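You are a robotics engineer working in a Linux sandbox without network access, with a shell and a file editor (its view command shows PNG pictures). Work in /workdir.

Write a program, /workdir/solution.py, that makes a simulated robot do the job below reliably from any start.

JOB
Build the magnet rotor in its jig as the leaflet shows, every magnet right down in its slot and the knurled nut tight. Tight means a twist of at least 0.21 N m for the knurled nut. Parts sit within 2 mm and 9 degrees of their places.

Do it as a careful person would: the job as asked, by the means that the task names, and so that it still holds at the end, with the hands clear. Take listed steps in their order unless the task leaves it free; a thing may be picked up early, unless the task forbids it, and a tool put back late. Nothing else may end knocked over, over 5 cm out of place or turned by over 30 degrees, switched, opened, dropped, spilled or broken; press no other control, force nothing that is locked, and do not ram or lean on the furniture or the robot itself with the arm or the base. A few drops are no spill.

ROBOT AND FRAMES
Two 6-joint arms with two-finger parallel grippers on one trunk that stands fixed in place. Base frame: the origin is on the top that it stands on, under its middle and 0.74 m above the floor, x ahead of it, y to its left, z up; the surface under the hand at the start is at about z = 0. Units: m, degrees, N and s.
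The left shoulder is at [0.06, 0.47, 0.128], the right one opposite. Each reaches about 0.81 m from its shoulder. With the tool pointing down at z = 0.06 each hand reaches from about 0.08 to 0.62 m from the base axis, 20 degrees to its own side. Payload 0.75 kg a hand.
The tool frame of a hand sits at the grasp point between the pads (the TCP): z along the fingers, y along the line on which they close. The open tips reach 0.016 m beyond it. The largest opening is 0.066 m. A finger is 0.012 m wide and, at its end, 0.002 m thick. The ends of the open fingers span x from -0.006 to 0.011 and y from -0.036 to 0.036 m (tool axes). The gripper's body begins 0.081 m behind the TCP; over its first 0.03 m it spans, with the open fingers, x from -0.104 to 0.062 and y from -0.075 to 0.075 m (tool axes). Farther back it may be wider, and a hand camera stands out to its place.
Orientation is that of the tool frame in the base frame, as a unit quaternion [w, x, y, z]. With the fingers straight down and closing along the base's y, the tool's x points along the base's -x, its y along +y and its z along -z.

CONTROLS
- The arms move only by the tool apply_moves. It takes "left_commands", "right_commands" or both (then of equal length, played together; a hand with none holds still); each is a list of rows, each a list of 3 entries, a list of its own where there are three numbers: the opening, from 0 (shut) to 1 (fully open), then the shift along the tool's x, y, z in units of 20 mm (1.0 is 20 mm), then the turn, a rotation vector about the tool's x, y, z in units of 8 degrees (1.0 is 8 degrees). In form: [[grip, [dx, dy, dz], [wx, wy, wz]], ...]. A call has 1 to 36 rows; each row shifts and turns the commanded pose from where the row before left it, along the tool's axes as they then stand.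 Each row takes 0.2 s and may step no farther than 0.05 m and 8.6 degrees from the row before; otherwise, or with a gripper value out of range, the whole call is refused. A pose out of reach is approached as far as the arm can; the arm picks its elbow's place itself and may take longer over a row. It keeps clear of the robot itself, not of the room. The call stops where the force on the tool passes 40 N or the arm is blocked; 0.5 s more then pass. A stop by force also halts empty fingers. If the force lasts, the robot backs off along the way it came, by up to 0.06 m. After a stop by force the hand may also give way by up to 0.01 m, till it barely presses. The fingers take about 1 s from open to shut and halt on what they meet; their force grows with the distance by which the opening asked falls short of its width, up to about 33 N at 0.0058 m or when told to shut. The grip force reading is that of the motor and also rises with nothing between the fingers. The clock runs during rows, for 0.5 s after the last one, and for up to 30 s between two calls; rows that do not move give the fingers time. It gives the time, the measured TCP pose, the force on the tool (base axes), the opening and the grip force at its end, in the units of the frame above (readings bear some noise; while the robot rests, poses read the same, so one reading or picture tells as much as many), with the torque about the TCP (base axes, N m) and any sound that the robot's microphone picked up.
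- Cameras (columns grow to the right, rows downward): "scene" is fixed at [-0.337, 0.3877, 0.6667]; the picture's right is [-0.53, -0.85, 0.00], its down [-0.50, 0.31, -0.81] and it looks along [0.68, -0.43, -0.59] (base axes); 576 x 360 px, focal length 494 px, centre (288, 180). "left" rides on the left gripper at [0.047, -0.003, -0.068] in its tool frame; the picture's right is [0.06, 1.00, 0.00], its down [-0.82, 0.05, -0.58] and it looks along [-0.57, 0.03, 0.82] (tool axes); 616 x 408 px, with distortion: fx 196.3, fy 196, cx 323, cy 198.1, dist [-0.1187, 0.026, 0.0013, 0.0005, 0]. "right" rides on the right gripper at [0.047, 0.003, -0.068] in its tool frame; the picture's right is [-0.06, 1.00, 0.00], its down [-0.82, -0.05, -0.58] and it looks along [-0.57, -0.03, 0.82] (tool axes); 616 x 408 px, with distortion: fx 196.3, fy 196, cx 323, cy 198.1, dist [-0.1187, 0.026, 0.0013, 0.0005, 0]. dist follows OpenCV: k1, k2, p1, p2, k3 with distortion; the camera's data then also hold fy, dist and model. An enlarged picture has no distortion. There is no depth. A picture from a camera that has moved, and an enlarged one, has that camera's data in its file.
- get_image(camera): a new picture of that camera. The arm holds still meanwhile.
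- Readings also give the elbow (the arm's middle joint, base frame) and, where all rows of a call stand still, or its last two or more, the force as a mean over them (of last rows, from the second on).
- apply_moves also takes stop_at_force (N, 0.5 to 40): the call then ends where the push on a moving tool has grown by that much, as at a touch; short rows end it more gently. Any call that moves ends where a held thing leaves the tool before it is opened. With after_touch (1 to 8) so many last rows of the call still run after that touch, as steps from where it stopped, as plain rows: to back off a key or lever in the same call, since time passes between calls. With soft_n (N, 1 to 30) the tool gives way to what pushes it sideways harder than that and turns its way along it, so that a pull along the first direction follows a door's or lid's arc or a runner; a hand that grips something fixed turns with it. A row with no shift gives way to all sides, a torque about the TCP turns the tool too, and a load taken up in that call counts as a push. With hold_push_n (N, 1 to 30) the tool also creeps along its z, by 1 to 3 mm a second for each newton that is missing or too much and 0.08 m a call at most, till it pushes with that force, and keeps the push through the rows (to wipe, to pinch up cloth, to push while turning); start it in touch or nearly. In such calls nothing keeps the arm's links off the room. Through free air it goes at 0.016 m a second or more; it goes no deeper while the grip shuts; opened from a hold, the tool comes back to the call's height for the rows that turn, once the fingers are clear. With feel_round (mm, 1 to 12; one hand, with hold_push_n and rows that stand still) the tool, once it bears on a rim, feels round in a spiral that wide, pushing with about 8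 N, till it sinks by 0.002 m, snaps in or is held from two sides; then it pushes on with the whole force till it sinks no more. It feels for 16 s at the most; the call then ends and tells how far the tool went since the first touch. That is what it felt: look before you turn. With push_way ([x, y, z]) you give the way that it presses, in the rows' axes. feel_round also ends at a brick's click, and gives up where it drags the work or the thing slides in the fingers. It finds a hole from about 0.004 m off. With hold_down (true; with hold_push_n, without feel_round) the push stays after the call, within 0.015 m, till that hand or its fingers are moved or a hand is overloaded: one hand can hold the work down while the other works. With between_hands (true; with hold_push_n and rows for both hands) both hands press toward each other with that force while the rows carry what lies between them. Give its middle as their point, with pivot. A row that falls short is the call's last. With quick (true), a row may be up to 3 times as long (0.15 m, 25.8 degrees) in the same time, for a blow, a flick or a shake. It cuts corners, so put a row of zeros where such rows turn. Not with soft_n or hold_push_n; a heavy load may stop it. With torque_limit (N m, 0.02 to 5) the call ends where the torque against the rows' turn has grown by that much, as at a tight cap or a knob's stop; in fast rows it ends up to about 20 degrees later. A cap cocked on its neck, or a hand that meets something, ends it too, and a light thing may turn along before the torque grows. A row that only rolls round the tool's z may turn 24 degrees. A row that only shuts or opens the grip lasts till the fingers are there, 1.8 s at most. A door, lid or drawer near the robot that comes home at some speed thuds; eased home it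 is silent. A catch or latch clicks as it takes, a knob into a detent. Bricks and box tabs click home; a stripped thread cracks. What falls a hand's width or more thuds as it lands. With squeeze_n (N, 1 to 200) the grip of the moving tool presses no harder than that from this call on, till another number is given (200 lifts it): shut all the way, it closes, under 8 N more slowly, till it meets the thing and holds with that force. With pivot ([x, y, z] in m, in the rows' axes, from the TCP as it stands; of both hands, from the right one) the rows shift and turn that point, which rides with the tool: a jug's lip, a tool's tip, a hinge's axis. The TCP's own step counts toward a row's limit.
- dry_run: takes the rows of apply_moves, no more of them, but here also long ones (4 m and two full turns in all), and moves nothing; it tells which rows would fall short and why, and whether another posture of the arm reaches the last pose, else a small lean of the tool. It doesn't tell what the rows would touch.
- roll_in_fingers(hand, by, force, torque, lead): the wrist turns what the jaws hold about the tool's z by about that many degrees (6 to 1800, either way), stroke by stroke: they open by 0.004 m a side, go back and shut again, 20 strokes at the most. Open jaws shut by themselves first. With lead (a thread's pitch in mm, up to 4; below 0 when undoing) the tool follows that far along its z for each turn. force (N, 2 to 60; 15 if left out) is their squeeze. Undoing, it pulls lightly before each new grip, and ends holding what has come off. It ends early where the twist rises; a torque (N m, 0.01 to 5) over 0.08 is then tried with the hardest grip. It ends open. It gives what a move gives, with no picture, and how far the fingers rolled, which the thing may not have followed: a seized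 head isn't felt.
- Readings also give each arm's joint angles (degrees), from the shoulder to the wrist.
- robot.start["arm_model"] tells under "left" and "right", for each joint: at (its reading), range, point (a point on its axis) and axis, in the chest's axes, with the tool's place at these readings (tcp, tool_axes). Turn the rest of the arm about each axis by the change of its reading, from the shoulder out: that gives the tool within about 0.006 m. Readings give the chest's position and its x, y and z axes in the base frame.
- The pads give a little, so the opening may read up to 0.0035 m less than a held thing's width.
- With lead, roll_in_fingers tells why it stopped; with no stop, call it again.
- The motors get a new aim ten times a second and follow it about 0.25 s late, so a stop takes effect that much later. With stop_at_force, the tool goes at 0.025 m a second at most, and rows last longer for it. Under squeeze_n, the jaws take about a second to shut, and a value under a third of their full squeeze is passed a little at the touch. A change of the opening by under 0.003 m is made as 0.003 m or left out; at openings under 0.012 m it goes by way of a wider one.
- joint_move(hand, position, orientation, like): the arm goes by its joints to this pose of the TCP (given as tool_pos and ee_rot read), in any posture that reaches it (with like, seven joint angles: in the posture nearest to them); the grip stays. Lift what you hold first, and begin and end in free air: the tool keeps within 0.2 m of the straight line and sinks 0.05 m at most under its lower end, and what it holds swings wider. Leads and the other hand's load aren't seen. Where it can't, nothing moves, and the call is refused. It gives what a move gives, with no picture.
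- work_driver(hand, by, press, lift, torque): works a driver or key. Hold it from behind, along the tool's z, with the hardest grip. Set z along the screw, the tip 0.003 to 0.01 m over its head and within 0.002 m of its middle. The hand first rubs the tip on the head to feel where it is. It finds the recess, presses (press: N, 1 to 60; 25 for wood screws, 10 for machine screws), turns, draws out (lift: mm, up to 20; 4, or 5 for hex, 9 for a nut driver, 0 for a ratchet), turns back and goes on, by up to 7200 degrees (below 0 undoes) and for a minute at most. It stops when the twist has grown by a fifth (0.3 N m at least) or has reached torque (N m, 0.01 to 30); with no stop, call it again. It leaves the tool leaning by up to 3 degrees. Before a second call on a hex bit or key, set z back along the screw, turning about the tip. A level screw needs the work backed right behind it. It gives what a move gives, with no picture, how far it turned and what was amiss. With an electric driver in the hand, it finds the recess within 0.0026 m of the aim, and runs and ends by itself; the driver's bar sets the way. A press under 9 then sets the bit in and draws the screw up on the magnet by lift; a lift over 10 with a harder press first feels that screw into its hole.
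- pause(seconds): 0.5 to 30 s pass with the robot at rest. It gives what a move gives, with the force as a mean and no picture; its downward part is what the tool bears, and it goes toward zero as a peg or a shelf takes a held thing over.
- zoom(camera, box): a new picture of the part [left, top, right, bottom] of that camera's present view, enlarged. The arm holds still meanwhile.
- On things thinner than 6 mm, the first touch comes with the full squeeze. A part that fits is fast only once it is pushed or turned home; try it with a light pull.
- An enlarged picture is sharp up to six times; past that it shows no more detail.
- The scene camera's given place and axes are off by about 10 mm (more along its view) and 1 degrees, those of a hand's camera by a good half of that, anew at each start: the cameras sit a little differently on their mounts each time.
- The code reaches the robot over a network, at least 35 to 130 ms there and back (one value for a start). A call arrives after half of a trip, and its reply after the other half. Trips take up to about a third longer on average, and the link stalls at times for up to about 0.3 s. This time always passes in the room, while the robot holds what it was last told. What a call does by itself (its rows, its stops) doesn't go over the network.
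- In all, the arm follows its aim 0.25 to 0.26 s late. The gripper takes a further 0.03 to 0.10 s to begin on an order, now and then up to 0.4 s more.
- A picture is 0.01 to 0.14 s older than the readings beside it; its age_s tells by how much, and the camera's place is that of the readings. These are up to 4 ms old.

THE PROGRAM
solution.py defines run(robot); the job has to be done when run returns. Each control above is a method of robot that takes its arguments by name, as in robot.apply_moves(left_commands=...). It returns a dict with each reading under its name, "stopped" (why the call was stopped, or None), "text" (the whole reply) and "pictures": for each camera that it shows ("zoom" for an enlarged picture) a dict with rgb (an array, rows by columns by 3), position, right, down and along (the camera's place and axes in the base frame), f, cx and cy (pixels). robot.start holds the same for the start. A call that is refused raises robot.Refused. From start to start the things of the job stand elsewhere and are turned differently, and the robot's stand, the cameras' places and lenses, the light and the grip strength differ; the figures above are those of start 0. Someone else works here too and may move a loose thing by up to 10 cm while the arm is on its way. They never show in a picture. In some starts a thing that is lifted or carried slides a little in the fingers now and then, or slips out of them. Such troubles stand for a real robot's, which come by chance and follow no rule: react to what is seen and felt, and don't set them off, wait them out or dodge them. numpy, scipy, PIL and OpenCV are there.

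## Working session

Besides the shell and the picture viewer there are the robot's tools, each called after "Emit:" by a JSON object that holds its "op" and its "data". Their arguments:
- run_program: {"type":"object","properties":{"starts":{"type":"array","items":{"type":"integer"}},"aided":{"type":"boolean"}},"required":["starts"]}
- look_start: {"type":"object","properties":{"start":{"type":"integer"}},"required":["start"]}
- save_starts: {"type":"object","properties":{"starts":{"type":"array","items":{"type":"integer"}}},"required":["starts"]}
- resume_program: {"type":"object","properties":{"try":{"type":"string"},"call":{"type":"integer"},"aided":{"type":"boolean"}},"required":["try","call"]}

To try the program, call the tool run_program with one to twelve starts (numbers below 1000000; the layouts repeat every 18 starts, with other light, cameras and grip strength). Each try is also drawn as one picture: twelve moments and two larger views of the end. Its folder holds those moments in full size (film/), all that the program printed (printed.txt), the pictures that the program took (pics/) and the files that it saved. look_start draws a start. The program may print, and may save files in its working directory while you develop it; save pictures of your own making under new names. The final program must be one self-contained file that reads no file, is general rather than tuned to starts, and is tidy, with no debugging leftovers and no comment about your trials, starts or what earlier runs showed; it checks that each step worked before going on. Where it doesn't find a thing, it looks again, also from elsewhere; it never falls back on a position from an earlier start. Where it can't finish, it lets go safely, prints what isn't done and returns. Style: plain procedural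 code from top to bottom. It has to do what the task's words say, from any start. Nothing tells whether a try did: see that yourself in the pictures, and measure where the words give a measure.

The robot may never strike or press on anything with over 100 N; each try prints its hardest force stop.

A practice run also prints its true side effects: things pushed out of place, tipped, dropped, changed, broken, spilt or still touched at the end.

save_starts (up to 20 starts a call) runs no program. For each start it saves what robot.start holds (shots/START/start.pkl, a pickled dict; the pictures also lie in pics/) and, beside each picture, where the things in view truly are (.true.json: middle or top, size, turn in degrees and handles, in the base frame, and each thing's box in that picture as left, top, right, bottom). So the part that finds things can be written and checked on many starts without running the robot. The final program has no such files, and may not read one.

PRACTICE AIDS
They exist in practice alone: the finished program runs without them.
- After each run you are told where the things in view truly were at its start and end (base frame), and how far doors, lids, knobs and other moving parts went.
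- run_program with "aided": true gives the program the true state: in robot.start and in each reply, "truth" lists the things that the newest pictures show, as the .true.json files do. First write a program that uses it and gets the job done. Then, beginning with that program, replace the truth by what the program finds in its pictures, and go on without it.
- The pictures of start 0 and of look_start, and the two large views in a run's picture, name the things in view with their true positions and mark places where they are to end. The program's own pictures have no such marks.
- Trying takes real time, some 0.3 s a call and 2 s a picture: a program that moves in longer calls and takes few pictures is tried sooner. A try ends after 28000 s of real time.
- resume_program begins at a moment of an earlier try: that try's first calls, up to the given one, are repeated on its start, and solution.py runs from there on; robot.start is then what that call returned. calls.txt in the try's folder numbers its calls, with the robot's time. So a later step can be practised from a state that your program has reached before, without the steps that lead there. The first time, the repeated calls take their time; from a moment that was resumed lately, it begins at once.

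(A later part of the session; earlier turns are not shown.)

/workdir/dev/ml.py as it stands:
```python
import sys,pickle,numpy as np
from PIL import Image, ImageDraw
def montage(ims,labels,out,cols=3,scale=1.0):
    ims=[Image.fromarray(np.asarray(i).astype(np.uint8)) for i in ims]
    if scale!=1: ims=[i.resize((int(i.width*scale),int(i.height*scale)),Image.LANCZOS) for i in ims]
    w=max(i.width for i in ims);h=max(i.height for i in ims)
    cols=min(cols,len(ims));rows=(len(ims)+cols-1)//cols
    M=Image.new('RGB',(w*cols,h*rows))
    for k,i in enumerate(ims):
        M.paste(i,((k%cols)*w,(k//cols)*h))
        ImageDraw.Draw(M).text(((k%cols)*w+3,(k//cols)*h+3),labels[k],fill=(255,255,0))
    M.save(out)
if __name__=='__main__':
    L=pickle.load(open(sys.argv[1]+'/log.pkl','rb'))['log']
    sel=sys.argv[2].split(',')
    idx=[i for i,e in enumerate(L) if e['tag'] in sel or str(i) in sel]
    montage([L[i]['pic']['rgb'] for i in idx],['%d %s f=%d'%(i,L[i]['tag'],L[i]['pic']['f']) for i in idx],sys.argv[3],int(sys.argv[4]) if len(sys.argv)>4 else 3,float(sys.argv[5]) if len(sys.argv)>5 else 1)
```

```bash
cd /workdir/dev; cat dbg.py expb.py md.py
```

```text
import pickle
def draw(view,shape,T,gamma=.7,col=(255,0,0),im=None):
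    if im is None: im=np.ascontiguousarray((255*(view['rgb']/255)**gamma).astype(np.uint8))
    uv,_=project(view,T,seen_edges(view,shape,T))
    for u in uv:
        if abs(u).max()<3000: cv2.circle(im,(int(u[0]*16),int(u[1]*16)),14,col,-1,cv2.LINE_AA,4)
    return im
np.set_printoptions(linewidth=200,suppress=True,formatter={'float':'{:6.2f}'.format})
def six(T): return np.r_[np.degrees(rotvec(T)),T[:3,3]]
import os,time
class Proxy:
    def __init__(s,r,n=0): s.r=r;s.n=n;s.start=r.start;s.Refused=r.Refused;s.truth=r.start.get('truth')
    def __getattr__(s,k):
        f=getattr(s.r,k)
        def g(**kw):
            s.n+=1;r=f(**kw)
            if r.get('truth'):s.truth=r['truth']
            if r.get('stopped'):print('  [call %d %s stopped: %s]'%(s.n,k,r['stopped']))
            return r
        return g
_N=[0]
def DEBUG(view,shape,T,share=None,tag=''):
    if 'robot' not in STATE:return
    os.makedirs('d',exist_ok=True);_N[0]+=1
    im=draw(view,shape,T) if shape else np.array(view['rgb'],order='C')
    name='%03d_c%d_%s%s'%(_N[0],STATE['robot'].n,shape.get('name','fingers').replace(' ','') if shape else '',tag)
    cv2.putText(im,name+(' %.2f'%share if share is not None else ''),(4,16),0,.55,(255,255,0),1,cv2.LINE_AA)
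    cv2.imwrite('d/'+name+'.jpg',im[...,::-1],[1,88])
def checkpoint(name):
    st={k:v for k,v in STATE.items() if k not in('robot',)}
    pickle.dump((st,ARMS,STATE['robot'].n),open('ck_%s.pkl'%name,'wb'));print('CHECKPOINT',name,'call',STATE['robot'].n,'t',STATE['reply']['time'])
def resume(robot,path):
    st,arms,n=pickle.load(open(path,'rb'));STATE.update(st);ARMS.update(arms);STATE['robot']=Proxy(robot,n)
def truth(name):
    return [t for t in STATE['robot'].truth if name in t['name']]
def say(*a): print('[%d %.0fs]'%(STATE['robot'].n,STATE['reply']['time']),*a)
def begin(robot):
    set_up(Proxy(robot));L,R=ARMS['left'],ARMS['right'];STATE['truth']=robot.start.get('truth')
    for arm in(R,L):joint_move(arm,PARK[arm['hand']])
    STATE['jig']=find_jig(L)
    for arm in(L,R):
        calibrate(arm,STATE['jig']);park(arm)
    STATE['jig']=anchor(STATE['jig']);say('jig',six(STATE['jig']))
    checkpoint('cal')
def slim(v):return {k:x for k,x in v.items() if k in('rgb','f','middle','camera','covers','q')}
import sys,glob,re,cv2
from ml import montage
d,sel=sys.argv[1:3];fs=sorted(glob.glob('/workdir/runs/%s/d/*.jpg'%d))
if re.match(r'^[\d,:-]+$',sel):
    idx=set()
    for p in sel.split(','):
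        a=p.split(':');idx|=set(range(int(a[0]),int(a[-1])+1))
    fs=[f for f in fs if int(f.split('/')[-1].split('_')[0]) in idx]
else:fs=[f for f in fs if re.search(sel,f.split('/')[-1])]
n=len(fs);cols=int(sys.argv[3]) if len(sys.argv)>3 else 4;sc=float(sys.argv[4]) if len(sys.argv)>4 else .6
montage([cv2.imread(f)[...,::-1] for f in fs],['']*n,'/workdir/m1.png',cols,sc);print(n)
```

```bash
cd /workdir/dev; cat expc.py exp16.py exp15.py
```

```text
PARK={'left':at(170,390,200)@rz(-90)@DOWN,'right':at(170,-390,200)@rz(90)@DOWN}
def begin(robot):
    set_up(Proxy(robot));L,R=ARMS['left'],ARMS['right'];STATE['truth']=robot.start['truth']
    for arm in(R,L):joint_move(arm,PARK[arm['hand']])
    swing(L,facing(L,[240,75,0],rz(-90)@ry(0)@DOWN,290),still=2)
    v=look(L,[240,75,0],130);T,s=find_jig(v);DEBUG(v,JIG,T,s)
    jig=at(T[0,3],T[1,3],0)@rz(heading(T))
    for arm in(L,R):
        calibrate(arm,jig)
        swing(arm,PARK[arm['hand']])
    STATE['jig']=anchor(jig);say('jig',six(STATE['jig']))
    for arm in(L,R):print(np.degrees(arm['offsets']),six(arm['base']))
    checkpoint('cal')
def true_pose(name,shape,k=0):
    t=[t for t in STATE['truth'] if name in t['name']][k]
    return at(*1000*np.array(t['centre']))@rz(t['yaw'])@rx(t['tilt'])@at(z=-shape['height']/2)
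def measure(arm,shape,T,spread,reach=12,turns=(0,),covers=(),margin=6):
    v=look_at(arm,shape,T,margin);v['covers']+=list(covers);T0=T
    if reach:T,_=snap(v,shape,[T@rz(a) for a in turns],reach,level=True)
    T,s=fit([v],shape,T,spread);DEBUG(v,shape,T,s);say('measure',shape['name'],'%.2f'%s,six(inv(T0)@T));return T
def plan(grips,T,goal,hands=('left','right')):
    best=None
    for h in hands:
        arm=ARMS[h]
        for G,c in grips:
            qs=[joints_for(arm,at(z=z)@X@G) for X,z in((T,0),(T,50),(goal,0),(goal,70))]
            if any(q is None for q in qs):continue
            c=c+sum(max(0,45-np.degrees(q[2]))/10 for q in qs)+max(0,forwardmost(T@G)-T[0,3]-30)/5+max(0,forwardmost(goal@G)-goal[0,3]-80)/5+sum(max(0,abs(q[5])-2.6)*5 for q in qs)
            if best is None or c<best[0]:best=(c,arm,G)
    return best
def status(arm,goal,H,tag=''):
    r=STATE['reply'];h=arm['hand'];say(tag,six(inv(goal)@tip_pose(arm)@H),'F',np.array(r[h+'_ft_force']),'w %.1f g %.1f'%(arm['width'],r[h+'_grip_force']))
def pick(arm,shape,T,G,spread,opening,turns=(0,),covers=(),squeeze=200):
    set_grip(arm,opening);P=T@G;back=-P[:3,2]
    move(arm,at(z=max(0,140-tip_pose(arm)[2,3]))@tip_pose(arm))
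    assert swing(arm,at(z=max(0,140-P[2,3]-60*back[2]))@at(*60*back)@P);assert move(arm,at(*(75 if shape is SHAFT else 45)*back)@P,still=2)
    T=measure(arm,shape,T,spread,15,turns,covers)
    approach(arm,T@G,(50 if shape is SHAFT else 25,),back);T=measure(arm,shape,T,spread,0,covers=covers)
    for hs in((15,),(6,),(0,)):approach(arm,T@G,hs,back);status(arm,T,inv(G),'to grasp')
    set_grip(arm,0,squeeze_n=squeeze);send(arm,[arm['command']]*2);status(arm,T,inv(G),'shut');H=inv(tip_pose(arm))@T
    arm['load']=.5*(shape is CORE)
    move(arm,at(z=25)@tip_pose(arm),step=5,still=0);move(arm,at(z=25)@tip_pose(arm),still=2);status(arm,T,H,'lifted')
    return in_hand(arm,shape,H)
def in_hand(arm,shape,H):
    return inv(tip_pose(arm))@measure(arm,shape,tip_pose(arm)@H,[2,2,2,1.5,1.5,1.5],0)
def choose(grips,T,goals,hands=('left','right')):
    c,arm,G,goal=min([(*b,g) for g in goals for b in[plan(grips,T,g,hands)] if b],key=lambda b:b[0]);say(arm['hand'],c,six(G));return arm,G,goal
def carry(arm,T,z=135):
    move(arm,at(z=max(0,z-tip_pose(arm)[2,3]))@tip_pose(arm));assert swing(arm,at(z=max(0,z-T[2,3]))@T)
def lower(arm,goal,H,hs):
    for h in hs:move(arm,at(z=h)@goal@inv(H),step=3,still=1);status(arm,goal,H,'h %d'%h)
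def release(arm,w,back=70):
    set_grip(arm,w);arm['load']=0;move(arm,tip_pose(arm)@at(z=-15),step=5,still=0);move(arm,at(z=back-15)@tip_pose(arm),still=2)
def do_shaft():
    jig=STATE['jig'];T=true_pose('shaft',SHAFT);goal=jig@at(z=8)
    grips=[(at(z=42)@rz(y)@ry(t)@DOWN,abs(t)/20) for y in(0,180) for t in(-30,-20,-10,0,10,20,30)]
    arm,G,goal=choose(grips,T,(goal,goal@rz(180)))
    H=pick(arm,SHAFT,T,G,[.3,.3,10,20,20,1.5],35,turns=(-4,0,4))
    carry(arm,at(z=70)@goal@inv(H));approach(arm,goal@inv(H),(50,35))
    H=in_hand(arm,SHAFT,H);j=measure(arm,JIG,jig,[.2,.2,.2,2,2,2],0,covers=moved(tip_pose(arm)@H,SHAFT['solids']),margin=-15);goal=j@inv(jig)@goal
    approach(arm,goal@inv(H),(28,23));lower(arm,goal,H,(16,8,-3));release(arm,30)
    STATE['shaft']=measure(arm,SHAFT,goal,[1,1,2,3,3,10],0)
    if arm['hand']=='right':carry(arm,PARK['right'])
    checkpoint('shaft')
def thread_on(arm,shape,H,z):
    jig=STATE['jig'];goal=tip_pose(arm)@H
def do_plate(k,z):
    jig=STATE['jig'];T=true_pose('plate',PLATE,k);T=at(*T[:3,3])@rz(-90)
    grips=[(at(z=-1)@rz(y)@DOWN,0) for y in(0,180)]
    arm,G,goal=choose(grips,T,[jig@at(z=z)@rz(a) for a in(0,180)],['left'])
    H=pick(arm,PLATE,T,G,[.3,.3,.01,20,20,1.5],66)
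    carry(arm,at(z=120-z)@goal@inv(H));approach(arm,goal@inv(H),(108-z,100-z))
    H=in_hand(arm,PLATE,H)
    approach(arm,goal@inv(H),(95-z,));lower(arm,goal,H,[h-z for h in(88,78,74,68,60,45) if h>z+3]+[-2]);release(arm,66,110-z)
    measure(arm,PLATE,goal,[2,2,.1,3,3,10],0);checkpoint('plate%d'%k)
def do_core():
    jig=STATE['jig'];T=true_pose('core',CORE);z=39.5
    grips=[(at(z=20)@rz(y)@DOWN,0) for y in(0,90,180,270)]
    arm,G,goal=choose(grips,T,[jig@at(z=z)@rz(a) for a in(0,180)],['left'])
    H=pick(arm,CORE,T,G,[.3,.3,10,20,20,1.5],66,turns=(-4,0,4))
    carry(arm,at(z=125-z)@goal@inv(H));approach(arm,goal@inv(H),(110-z,100-z))
    H=in_hand(arm,CORE,H)
    approach(arm,goal@inv(H),(95-z,));lower(arm,goal,H,[h-z for h in(88,78,74,70,66,60,45) if h>z+3]+[-2]);H=in_hand(arm,CORE,H);release(arm,66,70)
    STATE['core']=measure(arm,CORE,goal,[2,2,5,3,3,10],0);checkpoint('core')
def do_magnet(k,side,obs=True):
    core=STATE['core'];core=at(core[0,3],core[1,3],39.5)@rz(heading(core));shape=(WIDE,NARROW)[k//4];L=ARMS['left']
    T=true_pose(shape['name'],shape,k%4);a=(90,0,180,270)[k%4]
    slot=at(*core[:3,3])@rz(heading(core)-90*round(heading(core)/90)+a)@at((14,22.5)[k//4])@rz(90)
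    arm=ARMS['right'];opts=[];h=23
    for goal in(slot,slot@rz(180)):
        for t in(20,25,30,35):
            P=at(*apply(slot,[0,0,h]))@rz(heading(core)-90*round(heading(core)/90))@rx(t)@rz(side)@DOWN
            b=plan([(inv(goal)@P,t/20)],T,goal,['right'])
            if b:opts.append((*b,goal))
    c,arm,G,goal=min(opts,key=lambda b:b[0]);thick=abs(G[1,1])>.7;w=4.8 if thick else shape['width'];say('MAGNET',k,c,six(G),w)
    tray=[solid(corners_of((0,600),(-400,0),(-10,14.6)))]
    H=pick(arm,shape,T,G,[.3,.3,3,20,20,1.5],w+14,covers=tray)
    carry(arm,at(z=70)@goal@inv(H),125);approach(arm,goal@inv(H),(55,43))
    cov=moved(STATE['shaft'],SHAFT['solids'])
    H=inv(tip_pose(arm))@measure(arm,shape,tip_pose(arm)@H,[2,2,2,1.5,1.5,1.5],0,covers=cov)
    c2=measure(arm,CORE,core,[.2,.2,1,2,2,2],0,covers=cov+moved(tip_pose(arm)@H,shape['solids']),margin=0);goal=c2@inv(core)@goal
    approach(arm,goal@inv(H),(37,33));status(arm,goal,H,'hover')
    if obs:
        fw=moved(tip_pose(arm),finger_shape(arm['width'])['wedges'])
        c3=measure(L,CORE,core,[.2,.2,1,2,2,2],4,covers=cov+fw+moved(tip_pose(arm)@H,shape['solids']),margin=0)
        vl=look_at(L,shape,c3@inv(c2)@tip_pose(arm)@H,2);vl['camera']=c2@inv(c3)@vl['camera'];vl['covers']=cov+fw
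        vr=look_at(arm,shape,tip_pose(arm)@H,2);vr['covers']+=cov
        M,s=fit([vl,vr],shape,tip_pose(arm)@H,[2]*6);DEBUG(vl,shape,M,s);say('STEREO %.2f'%s,six(inv(tip_pose(arm)@H)@M))
    lower(arm,goal,H,(27,23,19 if thick and k<4 else 12))
    set_grip(arm,w+4);move(arm,at(z=15)@tip_pose(arm),step=5,still=0);move(arm,at(z=30)@tip_pose(arm),still=2)
    DEBUG(look_at(L,CORE,core,10),None,None,tag='after');checkpoint('m%d'%k)
PARK={'left':at(170,390,200)@rz(-90)@DOWN,'right':at(170,-390,200)@rz(90)@DOWN}
def begin(robot):
    set_up(Proxy(robot));L,R=ARMS['left'],ARMS['right'];STATE['truth']=robot.start['truth']
    for arm in(R,L):joint_move(arm,PARK[arm['hand']])
    swing(L,facing(L,[240,75,0],rz(-90)@ry(0)@DOWN,290),still=2)
    v=look(L,[240,75,0],130);T,s=find_jig(v);DEBUG(v,JIG,T,s)
    jig=at(T[0,3],T[1,3],0)@rz(heading(T))
    for arm in(L,R):
        calibrate(arm,jig)
        swing(arm,PARK[arm['hand']])
    STATE['jig']=anchor(jig);say('jig',six(STATE['jig']))
    for arm in(L,R):print(np.degrees(arm['offsets']),six(arm['base']))
    checkpoint('cal')
def true_pose(name,shape,k=0):
    t=[t for t in STATE['truth'] if name in t['name']][k]
    return at(*1000*np.array(t['centre']))@rz(t['yaw'])@rx(t['tilt'])@at(z=-shape['height']/2)
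def measure(arm,shape,T,spread,reach=12,turns=(0,),covers=(),margin=6):
    v=look_at(arm,shape,T,margin);v['covers']+=list(covers);T0=T
    if reach:T,_=snap(v,shape,[T@rz(a) for a in turns],reach,level=True)
    T,s=fit([v],shape,T,spread);DEBUG(v,shape,T,s);say('measure',shape['name'],'%.2f'%s,six(inv(T0)@T));return T
def plan(grips,T,goal,hands=('left','right')):
    best=None
    for h in hands:
        arm=ARMS[h]
        for G,c in grips:
            qs=[joints_for(arm,at(z=z)@X@G) for X,z in((T,0),(T,50),(goal,0),(goal,70))]
            if any(q is None for q in qs):continue
            c=c+sum(max(0,45-np.degrees(q[2]))/10 for q in qs)+max(0,forwardmost(T@G)-T[0,3]-30)/5+max(0,forwardmost(goal@G)-goal[0,3]-80)/5+sum(max(0,abs(q[5])-2.6)*5 for q in qs)
            if best is None or c<best[0]:best=(c,arm,G)
    return best
def status(arm,goal,H,tag=''):
    r=STATE['reply'];h=arm['hand'];say(tag,six(inv(goal)@tip_pose(arm)@H),'F',np.array(r[h+'_ft_force']),'w %.1f g %.1f'%(arm['width'],r[h+'_grip_force']))
def pick(arm,shape,T,G,spread,opening,turns=(0,),covers=(),squeeze=200):
    set_grip(arm,opening);P=T@G;back=-P[:3,2]
    move(arm,at(z=max(0,140-tip_pose(arm)[2,3]))@tip_pose(arm))
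    assert swing(arm,at(z=max(0,140-P[2,3]-60*back[2]))@at(*60*back)@P);assert move(arm,at(*(75 if shape is SHAFT else 45)*back)@P,still=2)
    T=measure(arm,shape,T,spread,15,turns,covers)
    approach(arm,T@G,(50 if shape is SHAFT else 25,),back);T=measure(arm,shape,T,spread,0,covers=covers)
    for hs in((15,),(6,),(0,)):approach(arm,T@G,hs,back);status(arm,T,inv(G),'to grasp')
    set_grip(arm,0,squeeze_n=squeeze);send(arm,[arm['command']]*2);status(arm,T,inv(G),'shut');H=inv(tip_pose(arm))@T
    arm['load']=.5*(shape is CORE)
    move(arm,at(z=25)@tip_pose(arm),step=5,still=0);move(arm,at(z=25)@tip_pose(arm),still=2);status(arm,T,H,'lifted')
    return in_hand(arm,shape,H)
def in_hand(arm,shape,H):
    return inv(tip_pose(arm))@measure(arm,shape,tip_pose(arm)@H,[2,2,2,1.5,1.5,1.5],0)
def choose(grips,T,goals,hands=('left','right')):
    c,arm,G,goal=min([(*b,g) for g in goals for b in[plan(grips,T,g,hands)] if b],key=lambda b:b[0]);say(arm['hand'],c,six(G));return arm,G,goal
def carry(arm,T,z=135):
    move(arm,at(z=max(0,z-tip_pose(arm)[2,3]))@tip_pose(arm));assert swing(arm,at(z=max(0,z-T[2,3]))@T)
def lower(arm,goal,H,hs):
    for h in hs:move(arm,at(z=h)@goal@inv(H),step=3,still=1);status(arm,goal,H,'h %d'%h)
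def release(arm,w,back=70):
    set_grip(arm,w);arm['load']=0;move(arm,tip_pose(arm)@at(z=-15),step=5,still=0);move(arm,at(z=back-15)@tip_pose(arm),still=2)
def do_shaft():
    jig=STATE['jig'];T=true_pose('shaft',SHAFT);goal=jig@at(z=8)
    grips=[(at(z=42)@rz(y)@ry(t)@DOWN,abs(t)/20) for y in(0,180) for t in(-30,-20,-10,0,10,20,30)]
    arm,G,goal=choose(grips,T,(goal,goal@rz(180)))
    H=pick(arm,SHAFT,T,G,[.3,.3,10,20,20,1.5],35,turns=(-4,0,4))
    carry(arm,at(z=70)@goal@inv(H));approach(arm,goal@inv(H),(50,35))
    H=in_hand(arm,SHAFT,H);j=measure(arm,JIG,jig,[.2,.2,.2,2,2,2],0,covers=moved(tip_pose(arm)@H,SHAFT['solids']),margin=-15);goal=j@inv(jig)@goal
    approach(arm,goal@inv(H),(28,23));lower(arm,goal,H,(16,8,-3));release(arm,30)
    STATE['shaft']=measure(arm,SHAFT,goal,[1,1,2,3,3,10],0)
    if arm['hand']=='right':carry(arm,PARK['right'])
    checkpoint('shaft')
def thread_on(arm,shape,H,z):
    jig=STATE['jig'];goal=tip_pose(arm)@H
def do_plate(k,z):
    jig=STATE['jig'];T=true_pose('plate',PLATE,k);T=at(*T[:3,3])@rz(-90)
    grips=[(at(z=-1)@rz(y)@DOWN,0) for y in(0,180)]
    arm,G,goal=choose(grips,T,[jig@at(z=z)@rz(a) for a in(0,180)],['left'])
    H=pick(arm,PLATE,T,G,[.3,.3,.01,20,20,1.5],66)
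    carry(arm,at(z=120-z)@goal@inv(H));approach(arm,goal@inv(H),(108-z,100-z))
    H=in_hand(arm,PLATE,H)
    approach(arm,goal@inv(H),(95-z,));lower(arm,goal,H,[h-z for h in(88,78,74,68,60,45) if h>z+3]+[-2]);release(arm,66,110-z)
    measure(arm,PLATE,goal,[2,2,.1,3,3,10],0);checkpoint('plate%d'%k)
def do_core():
    jig=STATE['jig'];T=true_pose('core',CORE);z=39.5
    grips=[(at(z=20)@rz(y)@DOWN,0) for y in(0,90,180,270)]
    arm,G,goal=choose(grips,T,[jig@at(z=z)@rz(a) for a in(0,180)],['left'])
    H=pick(arm,CORE,T,G,[.3,.3,10,20,20,1.5],66,turns=(-4,0,4))
    carry(arm,at(z=125-z)@goal@inv(H));approach(arm,goal@inv(H),(110-z,100-z))
    H=in_hand(arm,CORE,H)
    approach(arm,goal@inv(H),(95-z,));lower(arm,goal,H,[h-z for h in(88,78,74,70,66,60,45) if h>z+3]+[-2]);H=in_hand(arm,CORE,H);release(arm,66,70)
    STATE['core']=measure(arm,CORE,goal,[2,2,5,3,3,10],0);checkpoint('core')
def do_magnet(k,side,obs=True):
    core=STATE['core'];core=at(core[0,3],core[1,3],39.5)@rz(heading(core));shape=(WIDE,NARROW)[k//4];L=ARMS['left']
    T=true_pose(shape['name'],shape,k%4);a=(90,0,180,270)[k%4]
    slot=at(*core[:3,3])@rz(heading(core)-90*round(heading(core)/90)+a)@at((14,22.5)[k//4])@rz(90)
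    arm=ARMS['right'];opts=[];h=23
    for goal in(slot,slot@rz(180)):
        for t in(20,25,30,35):
            P=at(*apply(slot,[0,0,h]))@rz(heading(core)-90*round(heading(core)/90))@rx(t)@rz(side)@DOWN
            b=plan([(inv(goal)@P,t/20)],T,goal,['right'])
            if b:opts.append((*b,goal))
    c,arm,G,goal=min(opts,key=lambda b:b[0]);thick=abs(G[1,1])>.7;w=4.8 if thick else shape['width'];say('MAGNET',k,c,six(G),w)
    tray=[solid(corners_of((0,600),(-400,0),(-10,14.6)))]
    H=pick(arm,shape,T,G,[.3,.3,3,20,20,1.5],w+14,covers=tray)
    carry(arm,at(z=70)@goal@inv(H),125);approach(arm,goal@inv(H),(55,43))
    cov=moved(STATE['shaft'],SHAFT['solids'])
    H=inv(tip_pose(arm))@measure(arm,shape,tip_pose(arm)@H,[2,2,2,1.5,1.5,1.5],0,covers=cov)
    c2=measure(arm,CORE,core,[.2,.2,1,2,2,2],0,covers=cov+moved(tip_pose(arm)@H,shape['solids']),margin=0);goal=c2@inv(core)@goal
    approach(arm,goal@inv(H),(37,33));status(arm,goal,H,'hover')
    if obs:
        fw=moved(tip_pose(arm),finger_shape(arm['width'])['wedges'])
        c3=measure(L,CORE,core,[.2,.2,1,2,2,2],4,covers=cov+fw+moved(tip_pose(arm)@H,shape['solids']),margin=0)
        vl=look_at(L,shape,c3@inv(c2)@tip_pose(arm)@H,2);vl['camera']=c2@inv(c3)@vl['camera'];vl['covers']=cov+fw
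        vr=look_at(arm,shape,tip_pose(arm)@H,2);vr['covers']+=cov
        M,s=fit([vl,vr],shape,tip_pose(arm)@H,[2]*6);DEBUG(vl,shape,M,s);say('STEREO %.2f'%s,six(inv(tip_pose(arm)@H)@M))
    lower(arm,goal,H,(27,23,19 if thick and k<4 else 12))
    set_grip(arm,w+4);move(arm,at(z=15)@tip_pose(arm),step=5,still=0);move(arm,at(z=30)@tip_pose(arm),still=2)
    DEBUG(look_at(L,CORE,core,10),None,None,tag='after');checkpoint('m%d'%k)
def roll(arm,by,step,sink=0,**kw):
    n=int(np.ceil(abs(by)/step));rows=[[arm['grip'],[0,0,0],[0,0,by/n/8]]]*n
    r=note(STATE['robot'].apply_moves(**{arm['hand']+'_commands':rows},**kw));arm['command']=arm['read'] if r['stopped'] else arm['command']@rz(by);return r
def run(robot):
    resume(robot,'/workdir/runs/024_start3/ck_snug.pkl');arm=L=ARMS['left'];R=ARMS['right'];robot=STATE['robot'];jig=STATE['jig']
    H=at(-3.5,0,8.5)@DOWN;goal=at(z=73.5-87.8)@tip_pose(arm)@H
    def st(tag):
        r=STATE['reply'];p=apply(tip_pose(arm)@H,[0,0,0])-jig[:3,3];c=inverse(arm,arm['command'],arm['q'])
        say(tag,p,'q5 %.1f lag %.2f'%(np.degrees(arm['q'][5]),np.degrees(c[5]-arm['q'][5])),'M',r['left_moment'],'F',r['left_ft_force'],'w %.1f g %.1f'%(arm['width'],r['left_grip_force']))
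    def turn(by,step,**kw):
        n=int(np.ceil(abs(by)/step));P=arm['command']@at(2.5);return send(arm,[P@rz(by*(i+1)/n)@at(-2.5) for i in range(n)],**kw)
    arm['command']=forward(arm,arm['q']+sag(arm,arm['q']))[0]
    def m():
        r=STATE['reply'];return '%.2f/%.1f'%(r['left_moment'][2],arm['width'])
    set_grip(arm,42);move(arm,at(z=30)@tip_pose(arm));joint_move(arm,arm['command'])
    for z,q5,x,by,step in((79,140,1,4,1),(79,40,1,12,6),(81,0,3.5,4,2)):
        roll(arm,np.degrees(arm['q'][5])-q5,24);T=at(jig[0,3],jig[1,3],z)@rz(heading(tip_pose(arm)@DOWN))@DOWN@at(x)
        move(arm,at(z=20)@T);approach(arm,T,(10,4,0));set_grip(arm,0,squeeze_n=200);o=[]
        for k in range(14 if by<10 else 5):
            (turn(by,step) if x<3 else roll(arm,by,step));o.append(m())
            if arm['width']<27.5:break
        st('z%d'%z);print(*o);set_grip(arm,42)
    T=at(jig[0,3],jig[1,3],z)@rz(heading(tip_pose(arm)@DOWN))@DOWN@at(3.5)
    move(arm,at(z=20)@T);approach(arm,T,(10,4,0))
    r=note(robot.roll_in_fingers(hand='left',by=60,force=33,torque=.4,lead=1.5));print([l for l in r['text'].split('\n') if not l.startswith(('left','right','chest'))]);st('rif')
PARK={'left':at(170,390,200)@rz(-90)@DOWN,'right':at(170,-390,200)@rz(90)@DOWN}
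def begin(robot):
    set_up(Proxy(robot));L,R=ARMS['left'],ARMS['right'];STATE['truth']=robot.start['truth']
    for arm in(R,L):joint_move(arm,PARK[arm['hand']])
    swing(L,facing(L,[240,75,0],rz(-90)@ry(0)@DOWN,290),still=2)
    v=look(L,[240,75,0],130);T,s=find_jig(v);DEBUG(v,JIG,T,s)
    jig=at(T[0,3],T[1,3],0)@rz(heading(T))
    for arm in(L,R):
        calibrate(arm,jig)
        swing(arm,PARK[arm['hand']])
    STATE['jig']=anchor(jig);say('jig',six(STATE['jig']))
    for arm in(L,R):print(np.degrees(arm['offsets']),six(arm['base']))
    checkpoint('cal')
def true_pose(name,shape,k=0):
    t=[t for t in STATE['truth'] if name in t['name']][k]
    return at(*1000*np.array(t['centre']))@rz(t['yaw'])@rx(t['tilt'])@at(z=-shape['height']/2)
def measure(arm,shape,T,spread,reach=12,turns=(0,),covers=(),margin=6):
    v=look_at(arm,shape,T,margin);v['covers']+=list(covers);T0=T
    if reach:T,_=snap(v,shape,[T@rz(a) for a in turns],reach,level=True)
    T,s=fit([v],shape,T,spread);DEBUG(v,shape,T,s);say('measure',shape['name'],'%.2f'%s,six(inv(T0)@T));return T
def plan(grips,T,goal,hands=('left','right')):
    best=None
    for h in hands:
        arm=ARMS[h]
        for G,c in grips:
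            qs=[joints_for(arm,at(z=z)@X@G) for X,z in((T,0),(T,50),(goal,0),(goal,70))]
            if any(q is None for q in qs):continue
            c=c+sum(max(0,45-np.degrees(q[2]))/10 for q in qs)+max(0,forwardmost(T@G)-T[0,3]-30)/5+max(0,forwardmost(goal@G)-goal[0,3]-80)/5+sum(max(0,abs(q[5])-2.6)*5 for q in qs)
            if best is None or c<best[0]:best=(c,arm,G)
    return best
def status(arm,goal,H,tag=''):
    r=STATE['reply'];h=arm['hand'];say(tag,six(inv(goal)@tip_pose(arm)@H),'F',np.array(r[h+'_ft_force']),'w %.1f g %.1f'%(arm['width'],r[h+'_grip_force']))
def pick(arm,shape,T,G,spread,opening,turns=(0,),covers=(),squeeze=200):
    set_grip(arm,opening);P=T@G;back=-P[:3,2]
    move(arm,at(z=max(0,140-tip_pose(arm)[2,3]))@tip_pose(arm))
    assert swing(arm,at(z=max(0,140-P[2,3]-60*back[2]))@at(*60*back)@P);assert move(arm,at(*(75 if shape is SHAFT else 45)*back)@P,still=2)
    T=measure(arm,shape,T,spread,15,turns,covers)
    approach(arm,T@G,(50 if shape is SHAFT else 25,),back);T=measure(arm,shape,T,spread,0,covers=covers)
    for hs in((15,),(6,),(0,)):approach(arm,T@G,hs,back);status(arm,T,inv(G),'to grasp')
    set_grip(arm,0,squeeze_n=squeeze);send(arm,[arm['command']]*2);status(arm,T,inv(G),'shut');H=inv(tip_pose(arm))@T
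    arm['load']=.5*(shape is CORE)
    move(arm,at(z=25)@tip_pose(arm),step=5,still=0);move(arm,at(z=25)@tip_pose(arm),still=2);status(arm,T,H,'lifted')
    return in_hand(arm,shape,H)
def in_hand(arm,shape,H):
    return inv(tip_pose(arm))@measure(arm,shape,tip_pose(arm)@H,[2,2,2,1.5,1.5,1.5],0)
def choose(grips,T,goals,hands=('left','right')):
    c,arm,G,goal=min([(*b,g) for g in goals for b in[plan(grips,T,g,hands)] if b],key=lambda b:b[0]);say(arm['hand'],c,six(G));return arm,G,goal
def carry(arm,T,z=135):
    move(arm,at(z=max(0,z-tip_pose(arm)[2,3]))@tip_pose(arm));assert swing(arm,at(z=max(0,z-T[2,3]))@T)
def lower(arm,goal,H,hs):
    for h in hs:move(arm,at(z=h)@goal@inv(H),step=3,still=1);status(arm,goal,H,'h %d'%h)
def release(arm,w,back=70):
    set_grip(arm,w);arm['load']=0;move(arm,tip_pose(arm)@at(z=-15),step=5,still=0);move(arm,at(z=back-15)@tip_pose(arm),still=2)
def do_shaft():
    jig=STATE['jig'];T=true_pose('shaft',SHAFT);goal=jig@at(z=8)
    grips=[(at(z=42)@rz(y)@ry(t)@DOWN,abs(t)/20) for y in(0,180) for t in(-30,-20,-10,0,10,20,30)]
    arm,G,goal=choose(grips,T,(goal,goal@rz(180)))
    H=pick(arm,SHAFT,T,G,[.3,.3,10,20,20,1.5],35,turns=(-4,0,4))
    carry(arm,at(z=70)@goal@inv(H));approach(arm,goal@inv(H),(50,35))
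    H=in_hand(arm,SHAFT,H);j=measure(arm,JIG,jig,[.2,.2,.2,2,2,2],0,covers=moved(tip_pose(arm)@H,SHAFT['solids']),margin=-15);goal=j@inv(jig)@goal
    approach(arm,goal@inv(H),(28,23));lower(arm,goal,H,(16,8,-3));release(arm,30)
    STATE['shaft']=measure(arm,SHAFT,goal,[1,1,2,3,3,10],0)
    if arm['hand']=='right':carry(arm,PARK['right'])
    checkpoint('shaft')
def thread_on(arm,shape,H,z):
    jig=STATE['jig'];goal=tip_pose(arm)@H
def do_plate(k,z):
    jig=STATE['jig'];T=true_pose('plate',PLATE,k);T=at(*T[:3,3])@rz(-90)
    grips=[(at(z=-1)@rz(y)@DOWN,0) for y in(0,180)]
    arm,G,goal=choose(grips,T,[jig@at(z=z)@rz(a) for a in(0,180)],['left'])
    H=pick(arm,PLATE,T,G,[.3,.3,.01,20,20,1.5],66)
    carry(arm,at(z=120-z)@goal@inv(H));approach(arm,goal@inv(H),(108-z,100-z))
    H=in_hand(arm,PLATE,H)
    approach(arm,goal@inv(H),(95-z,));lower(arm,goal,H,[h-z for h in(88,78,74,68,60,45) if h>z+3]+[-2]);release(arm,66,110-z)
    measure(arm,PLATE,goal,[2,2,.1,3,3,10],0);checkpoint('plate%d'%k)
def do_core():
    jig=STATE['jig'];T=true_pose('core',CORE);z=39.5
    grips=[(at(z=20)@rz(y)@DOWN,0) for y in(0,90,180,270)]
    arm,G,goal=choose(grips,T,[jig@at(z=z)@rz(a) for a in(0,180)],['left'])
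    H=pick(arm,CORE,T,G,[.3,.3,10,20,20,1.5],66,turns=(-4,0,4))
    carry(arm,at(z=125-z)@goal@inv(H));approach(arm,goal@inv(H),(110-z,100-z))
    H=in_hand(arm,CORE,H)
    approach(arm,goal@inv(H),(95-z,));lower(arm,goal,H,[h-z for h in(88,78,74,70,66,60,45) if h>z+3]+[-2]);H=in_hand(arm,CORE,H);release(arm,66,70)
    STATE['core']=measure(arm,CORE,goal,[2,2,5,3,3,10],0);checkpoint('core')
def do_magnet(k,side,obs=True):
    core=STATE['core'];core=at(core[0,3],core[1,3],39.5)@rz(heading(core));shape=(WIDE,NARROW)[k//4];L=ARMS['left']
    T=true_pose(shape['name'],shape,k%4);a=(90,0,180,270)[k%4]
    slot=at(*core[:3,3])@rz(heading(core)-90*round(heading(core)/90)+a)@at((14,22.5)[k//4])@rz(90)
    arm=ARMS['right'];opts=[];h=23
    for goal in(slot,slot@rz(180)):
        for t in(20,25,30,35):
            P=at(*apply(slot,[0,0,h]))@rz(heading(core)-90*round(heading(core)/90))@rx(t)@rz(side)@DOWN
            b=plan([(inv(goal)@P,t/20)],T,goal,['right'])
            if b:opts.append((*b,goal))
    c,arm,G,goal=min(opts,key=lambda b:b[0]);thick=abs(G[1,1])>.7;w=4.8 if thick else shape['width'];say('MAGNET',k,c,six(G),w)
    tray=[solid(corners_of((0,600),(-400,0),(-10,14.6)))]
    H=pick(arm,shape,T,G,[.3,.3,3,20,20,1.5],w+14,covers=tray)
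    carry(arm,at(z=70)@goal@inv(H),125);approach(arm,goal@inv(H),(55,43))
    cov=moved(STATE['shaft'],SHAFT['solids'])
    H=inv(tip_pose(arm))@measure(arm,shape,tip_pose(arm)@H,[2,2,2,1.5,1.5,1.5],0,covers=cov)
    c2=measure(arm,CORE,core,[.2,.2,1,2,2,2],0,covers=cov+moved(tip_pose(arm)@H,shape['solids']),margin=0);goal=c2@inv(core)@goal
    approach(arm,goal@inv(H),(37,33));status(arm,goal,H,'hover')
    if obs:
        fw=moved(tip_pose(arm),finger_shape(arm['width'])['wedges'])
        c3=measure(L,CORE,core,[.2,.2,1,2,2,2],4,covers=cov+fw+moved(tip_pose(arm)@H,shape['solids']),margin=0)
        vl=look_at(L,shape,c3@inv(c2)@tip_pose(arm)@H,2);vl['camera']=c2@inv(c3)@vl['camera'];vl['covers']=cov+fw
        vr=look_at(arm,shape,tip_pose(arm)@H,2);vr['covers']+=cov
        M,s=fit([vl,vr],shape,tip_pose(arm)@H,[2]*6);DEBUG(vl,shape,M,s);say('STEREO %.2f'%s,six(inv(tip_pose(arm)@H)@M))
    lower(arm,goal,H,(27,23,19 if thick and k<4 else 12))
    set_grip(arm,w+4);move(arm,at(z=15)@tip_pose(arm),step=5,still=0);move(arm,at(z=30)@tip_pose(arm),still=2)
    DEBUG(look_at(L,CORE,core,10),None,None,tag='after');checkpoint('m%d'%k)
def run(robot):
    resume(robot,'/workdir/runs/017_start3/ck_core.pkl');L=ARMS['left']
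    assert swing(L,facing(L,middle_of(CORE,STATE['core'])+[0,0,20],leaning(110,45)@rz(110)@DOWN,200))
    for k in range(4):do_magnet(k,(90,-90,90,-90)[k])
```

View /workdir/start0/pics/000_scene.png

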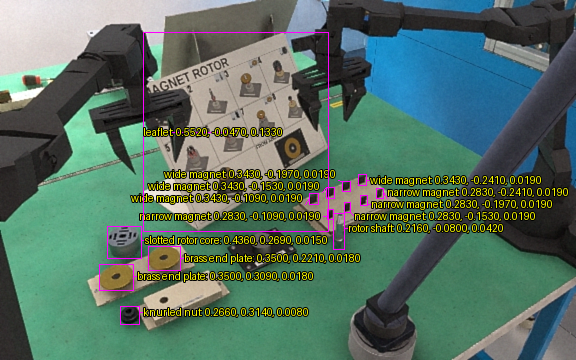

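```bash
cd /workdir/dev; sed -n '/^def run/,$p' exp14.py; ls ../runs; for r in 024_start3 025_start3 026_start3; do echo == $r; tail -n 32 ../runs/$r/printed.txt | cut -c1-230; done
```

```text
def run(robot):
    begin(robot);do_shaft();do_plate(1,35.5);do_core()
001_start0
003_start0
004_start0
005_start0
006_start0
006_start5
007_start0
008_start0
009_start0
009_start1
009_start2
010_start0
010_start18
011_start3
011_start8
012_start13
012_start8
013_start13
014_start0
014_start3
015_start0
015_start3
016_start13
016_start8
017_start0
017_start3
018_start3
019_start3
020_start3
021_start3
022_start3
023_start3
024_start3
025_start3
026_start3
027_start10
027_start15
027_start4
027_start6
027_start7
028_start12
028_start15
028_start4
028_start6
028_start7
== 024_start3
[276 465s] grip [  0.15   1.98  69.59] q5 149.1 lag -0.05 M [-0.03, 0.04, 0.07] F [4.8, -8.6, 0.0] w 28.3 g 31.7
[277 473s] turned [ -1.02  -0.28  70.42] q5 -65.3 lag -0.11 M [0.13, 0.01, 0.03] F [0.5, -3.6, 0.2] w 28.3 g 32.7
[282 479s] grip [ -0.33   2.95  69.14] q5 149.1 lag 0.23 M [-0.23, -0.13, 0.05] F [2.2, -4.2, -1.6] w 28.3 g 32.3
  [call 283 apply_moves stopped: stopped in row 15 (left hand): the torque grew by the amount asked; the commanded pose is now the measured one]
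[283 484s] turned [  1.07   3.33  68.89] q5 122.0 lag -0.04 M [0.13, 0.13, 0.06] F [-0.3, -0.7, -0.1] w 28.3 g 31.8
CHECKPOINT snug call 283 t 483.6
[284 484s] tight [  1.06   3.23  68.89] q5 121.6 lag -1.20 M [0.22, 0.05, 0.22] F [-0.5, -1.0, 0.4] w 28.3 g 31.4
[285 485s] tight [  1.17   3.33  68.89] q5 120.2 lag -1.36 M [-0.22, -0.09, 0.31] F [-1.1, 4.1, -0.2] w 28.3 g 31.8
[286 486s] tight [  1.56   3.42  68.89] q5 118.3 lag -0.95 M [0.15, -0.02, 0.24] F [0.5, -0.9, 0.5] w 28.3 g 31.8
[287 487s] tight [  1.58   3.52  69.18] q5 117.5 lag -1.58 M [-0.13, -0.06, 0.32] F [-2.9, 3.7, -0.2] w 28.3 g 31.9
[288 488s] tight [  1.82   3.64  69.19] q5 115.8 lag -1.38 M [-0.23, -0.12, 0.3] F [-2.5, 3.7, 0.3] w 28.3 g 32.3
[289 488s] tight [  1.67   3.17  69.17] q5 114.0 lag -1.08 M [0.22, 0.03, 0.21] F [-0.4, -1.3, 1.1] w 28.3 g 31.9
[290 489s] tight [  1.77   3.31  69.18] q5 112.6 lag -1.16 M [-0.23, -0.04, 0.28] F [-1.7, 4.3, -0.4] w 28.6 g 32.1
[291 490s] tight [  1.91   3.53  69.28] q5 111.3 lag -1.37 M [-0.2, -0.05, 0.31] F [-2.5, 5.0, 0.3] w 28.6 g 31.9
[292 491s] tight [  2.16   3.61  69.18] q5 109.8 lag -1.40 M [0.19, 0.02, 0.24] F [-0.5, 0.6, -0.2] w 28.6 g 31.9
[293 492s] tight [  2.27   3.71  69.18] q5 108.6 lag -1.76 M [-0.24, -0.03, 0.29] F [-1.1, 3.4, 0.6] w 28.6 g 32.0
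[294 492s] tight [  2.51   3.73  69.18] q5 107.0 lag -1.64 M [-0.17, -0.01, 0.35] F [-1.3, 2.2, -0.3] w 28.6 g 31.7
[295 493s] tight [  2.60   3.49  69.17] q5 105.2 lag -1.34 M [0.2, 0.04, 0.33] F [0.5, -0.2, 1.2] w 28.6 g 31.6
[296 494s] open [  2.61   3.38  69.15] q5 104.4 lag -0.50 M [0.14, 0.07, -0.01] F [1.2, -3.0, 1.2] w 44.5 g 0.1
[299 498s] [  1.37   0.40   0.03   0.37  -1.93 -10.07] [ -0.95  -0.13  -0.05  -0.26   1.76   8.48]
[301 500s] [  1.26   0.44   0.04   0.71  -1.26  -9.50] [ -0.91  -0.40  -0.08  -0.82   0.97   7.95]
[304 503s] [  0.11   0.16   0.05   0.64  -0.84  -1.55] [  0.35  -0.08  -0.16  -0.87   0.03  -0.14]
[306 505s] [  0.05   0.02  -0.09  -0.24  -0.60  -2.08] [  0.30   0.03  -0.09  -0.12  -0.20   0.36]
== 025_start3
free ['0.05/-0.3', '0.04/0.1', '0.02/-0.1', '0.04/-0.5', '0.03/-0.6']
[314 522s] z77 [  2.67   1.54  67.33] q5 80.5 lag -1.31 M [-0.07, -0.02, 0.22] F [-1.9, 3.0, 2.5] w 28.6 g 32.1
['0.20/-0.9', '0.22/-1.2', '0.22/-0.9', '0.24/-1.3', '|', '0.25/-1.2', '0.22/-1.1', '|', '0.22/-1.3']
[333 544s] z80 [  2.46   1.09  71.41] q5 80.2 lag -0.93 M [0.16, 0.16, 0.22] F [-0.3, -0.6, 7.5] w 28.6 g 32.6
['0.20/-0.9', '0.15/-0.6', '0.25/-1.1', '0.21/-1.2', '|', '0.20/-1.0', '0.19/-1.0', '|', '0.22/-0.9']
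[352 567s] z83 [  3.06   1.48  73.34] q5 80.4 lag -0.87 M [0.04, 0.03, 0.18] F [0.7, 0.2, 5.7] w 28.6 g 32.4
['0.18/-1.2', '0.20/-1.0', '0.20/-0.8', '0.28/-1.1', '|', '0.24/-1.0', '0.24/-1.0', '|', '0.18/-0.9']
[371 589s] z86 [  2.72   1.83  76.51] q5 80.1 lag -1.02 M [0.08, 0.06, 0.23] F [0.2, 0.1, 4.8] w 28.3 g 32.0
['0.15/-0.9', '0.17/-0.9', '0.19/-1.0', '0.23/-1.3', '|', '0.22/-1.2', '0.24/-1.2', '|', '0.23/-1.0']
== 026_start3
[306 513s] z79 [  3.22   2.34  68.75] q5 84.7 lag -1.05 M [-0.07, -0.17, 0.25] F [-0.5, 3.9, 0.0] w 28.3 g 31.9
0.29/28.6 0.29/28.6 0.23/28.6 0.23/28.6 0.26/28.6 0.26/28.3 0.30/28.3 0.29/28.6 0.35/28.6 0.26/28.6 0.18/28.6 0.19/28.6 0.22/28.6 0.25/28.3
[318 526s] z79 [  0.24  -1.19  69.20] q5 -18.0 lag -1.52 M [0.12, 0.09, 0.33] F [-1.0, 2.0, 3.0] w 28.6 g 31.5
0.24/28.6 0.27/28.6 0.22/28.6 0.24/28.3 0.33/28.6
[335 545s] z81 [  1.65   4.91  71.23] q5 -39.4 lag -1.49 M [0.37, 0.18, 0.34] F [0.8, 1.6, 13.0] w 27.4 g 31.6
0.31/28.3 0.24/28.3 0.27/28.3 0.34/28.6 0.41/28.6 0.28/28.3 0.36/28.3 0.37/28.3 0.22/27.7 0.34/27.4
['time: 559.2', 'fingers rolled: 60.0', 'strokes: 1']
[341 559s] rif [  1.88   0.86  70.53] q5 -100.7 lag 60.17 M [0.0, -0.04, 0.0] F [-0.4, 1.2, 2.3] w 44.2 g 0.1
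```

```bash
cd /workdir/dev; ls ../runs/018_start3/d | tail -n 22 | tr '\n' ' '; python md.py 018_start3 after 4 0.8
```

```text
011_c208_widemagnet.jpg 012_c213_widemagnet.jpg 013_c214_core.jpg 014_c217_core.jpg 015_c219_widemagnet.jpg 016_c226_after.jpg 017_c231_widemagnet.jpg 018_c233_widemagnet.jpg 019_c241_widemagnet.jpg 020_c246_widemagnet.jpg 021_c247_core.jpg 022_c250_core.jpg 023_c252_widemagnet.jpg 024_c259_after.jpg 025_c264_widemagnet.jpg 026_c266_widemagnet.jpg 027_c274_widemagnet.jpg 028_c280_widemagnet.jpg 029_c281_core.jpg 030_c284_core.jpg 031_c286_widemagnet.jpg 032_c293_after.jpg 4
```

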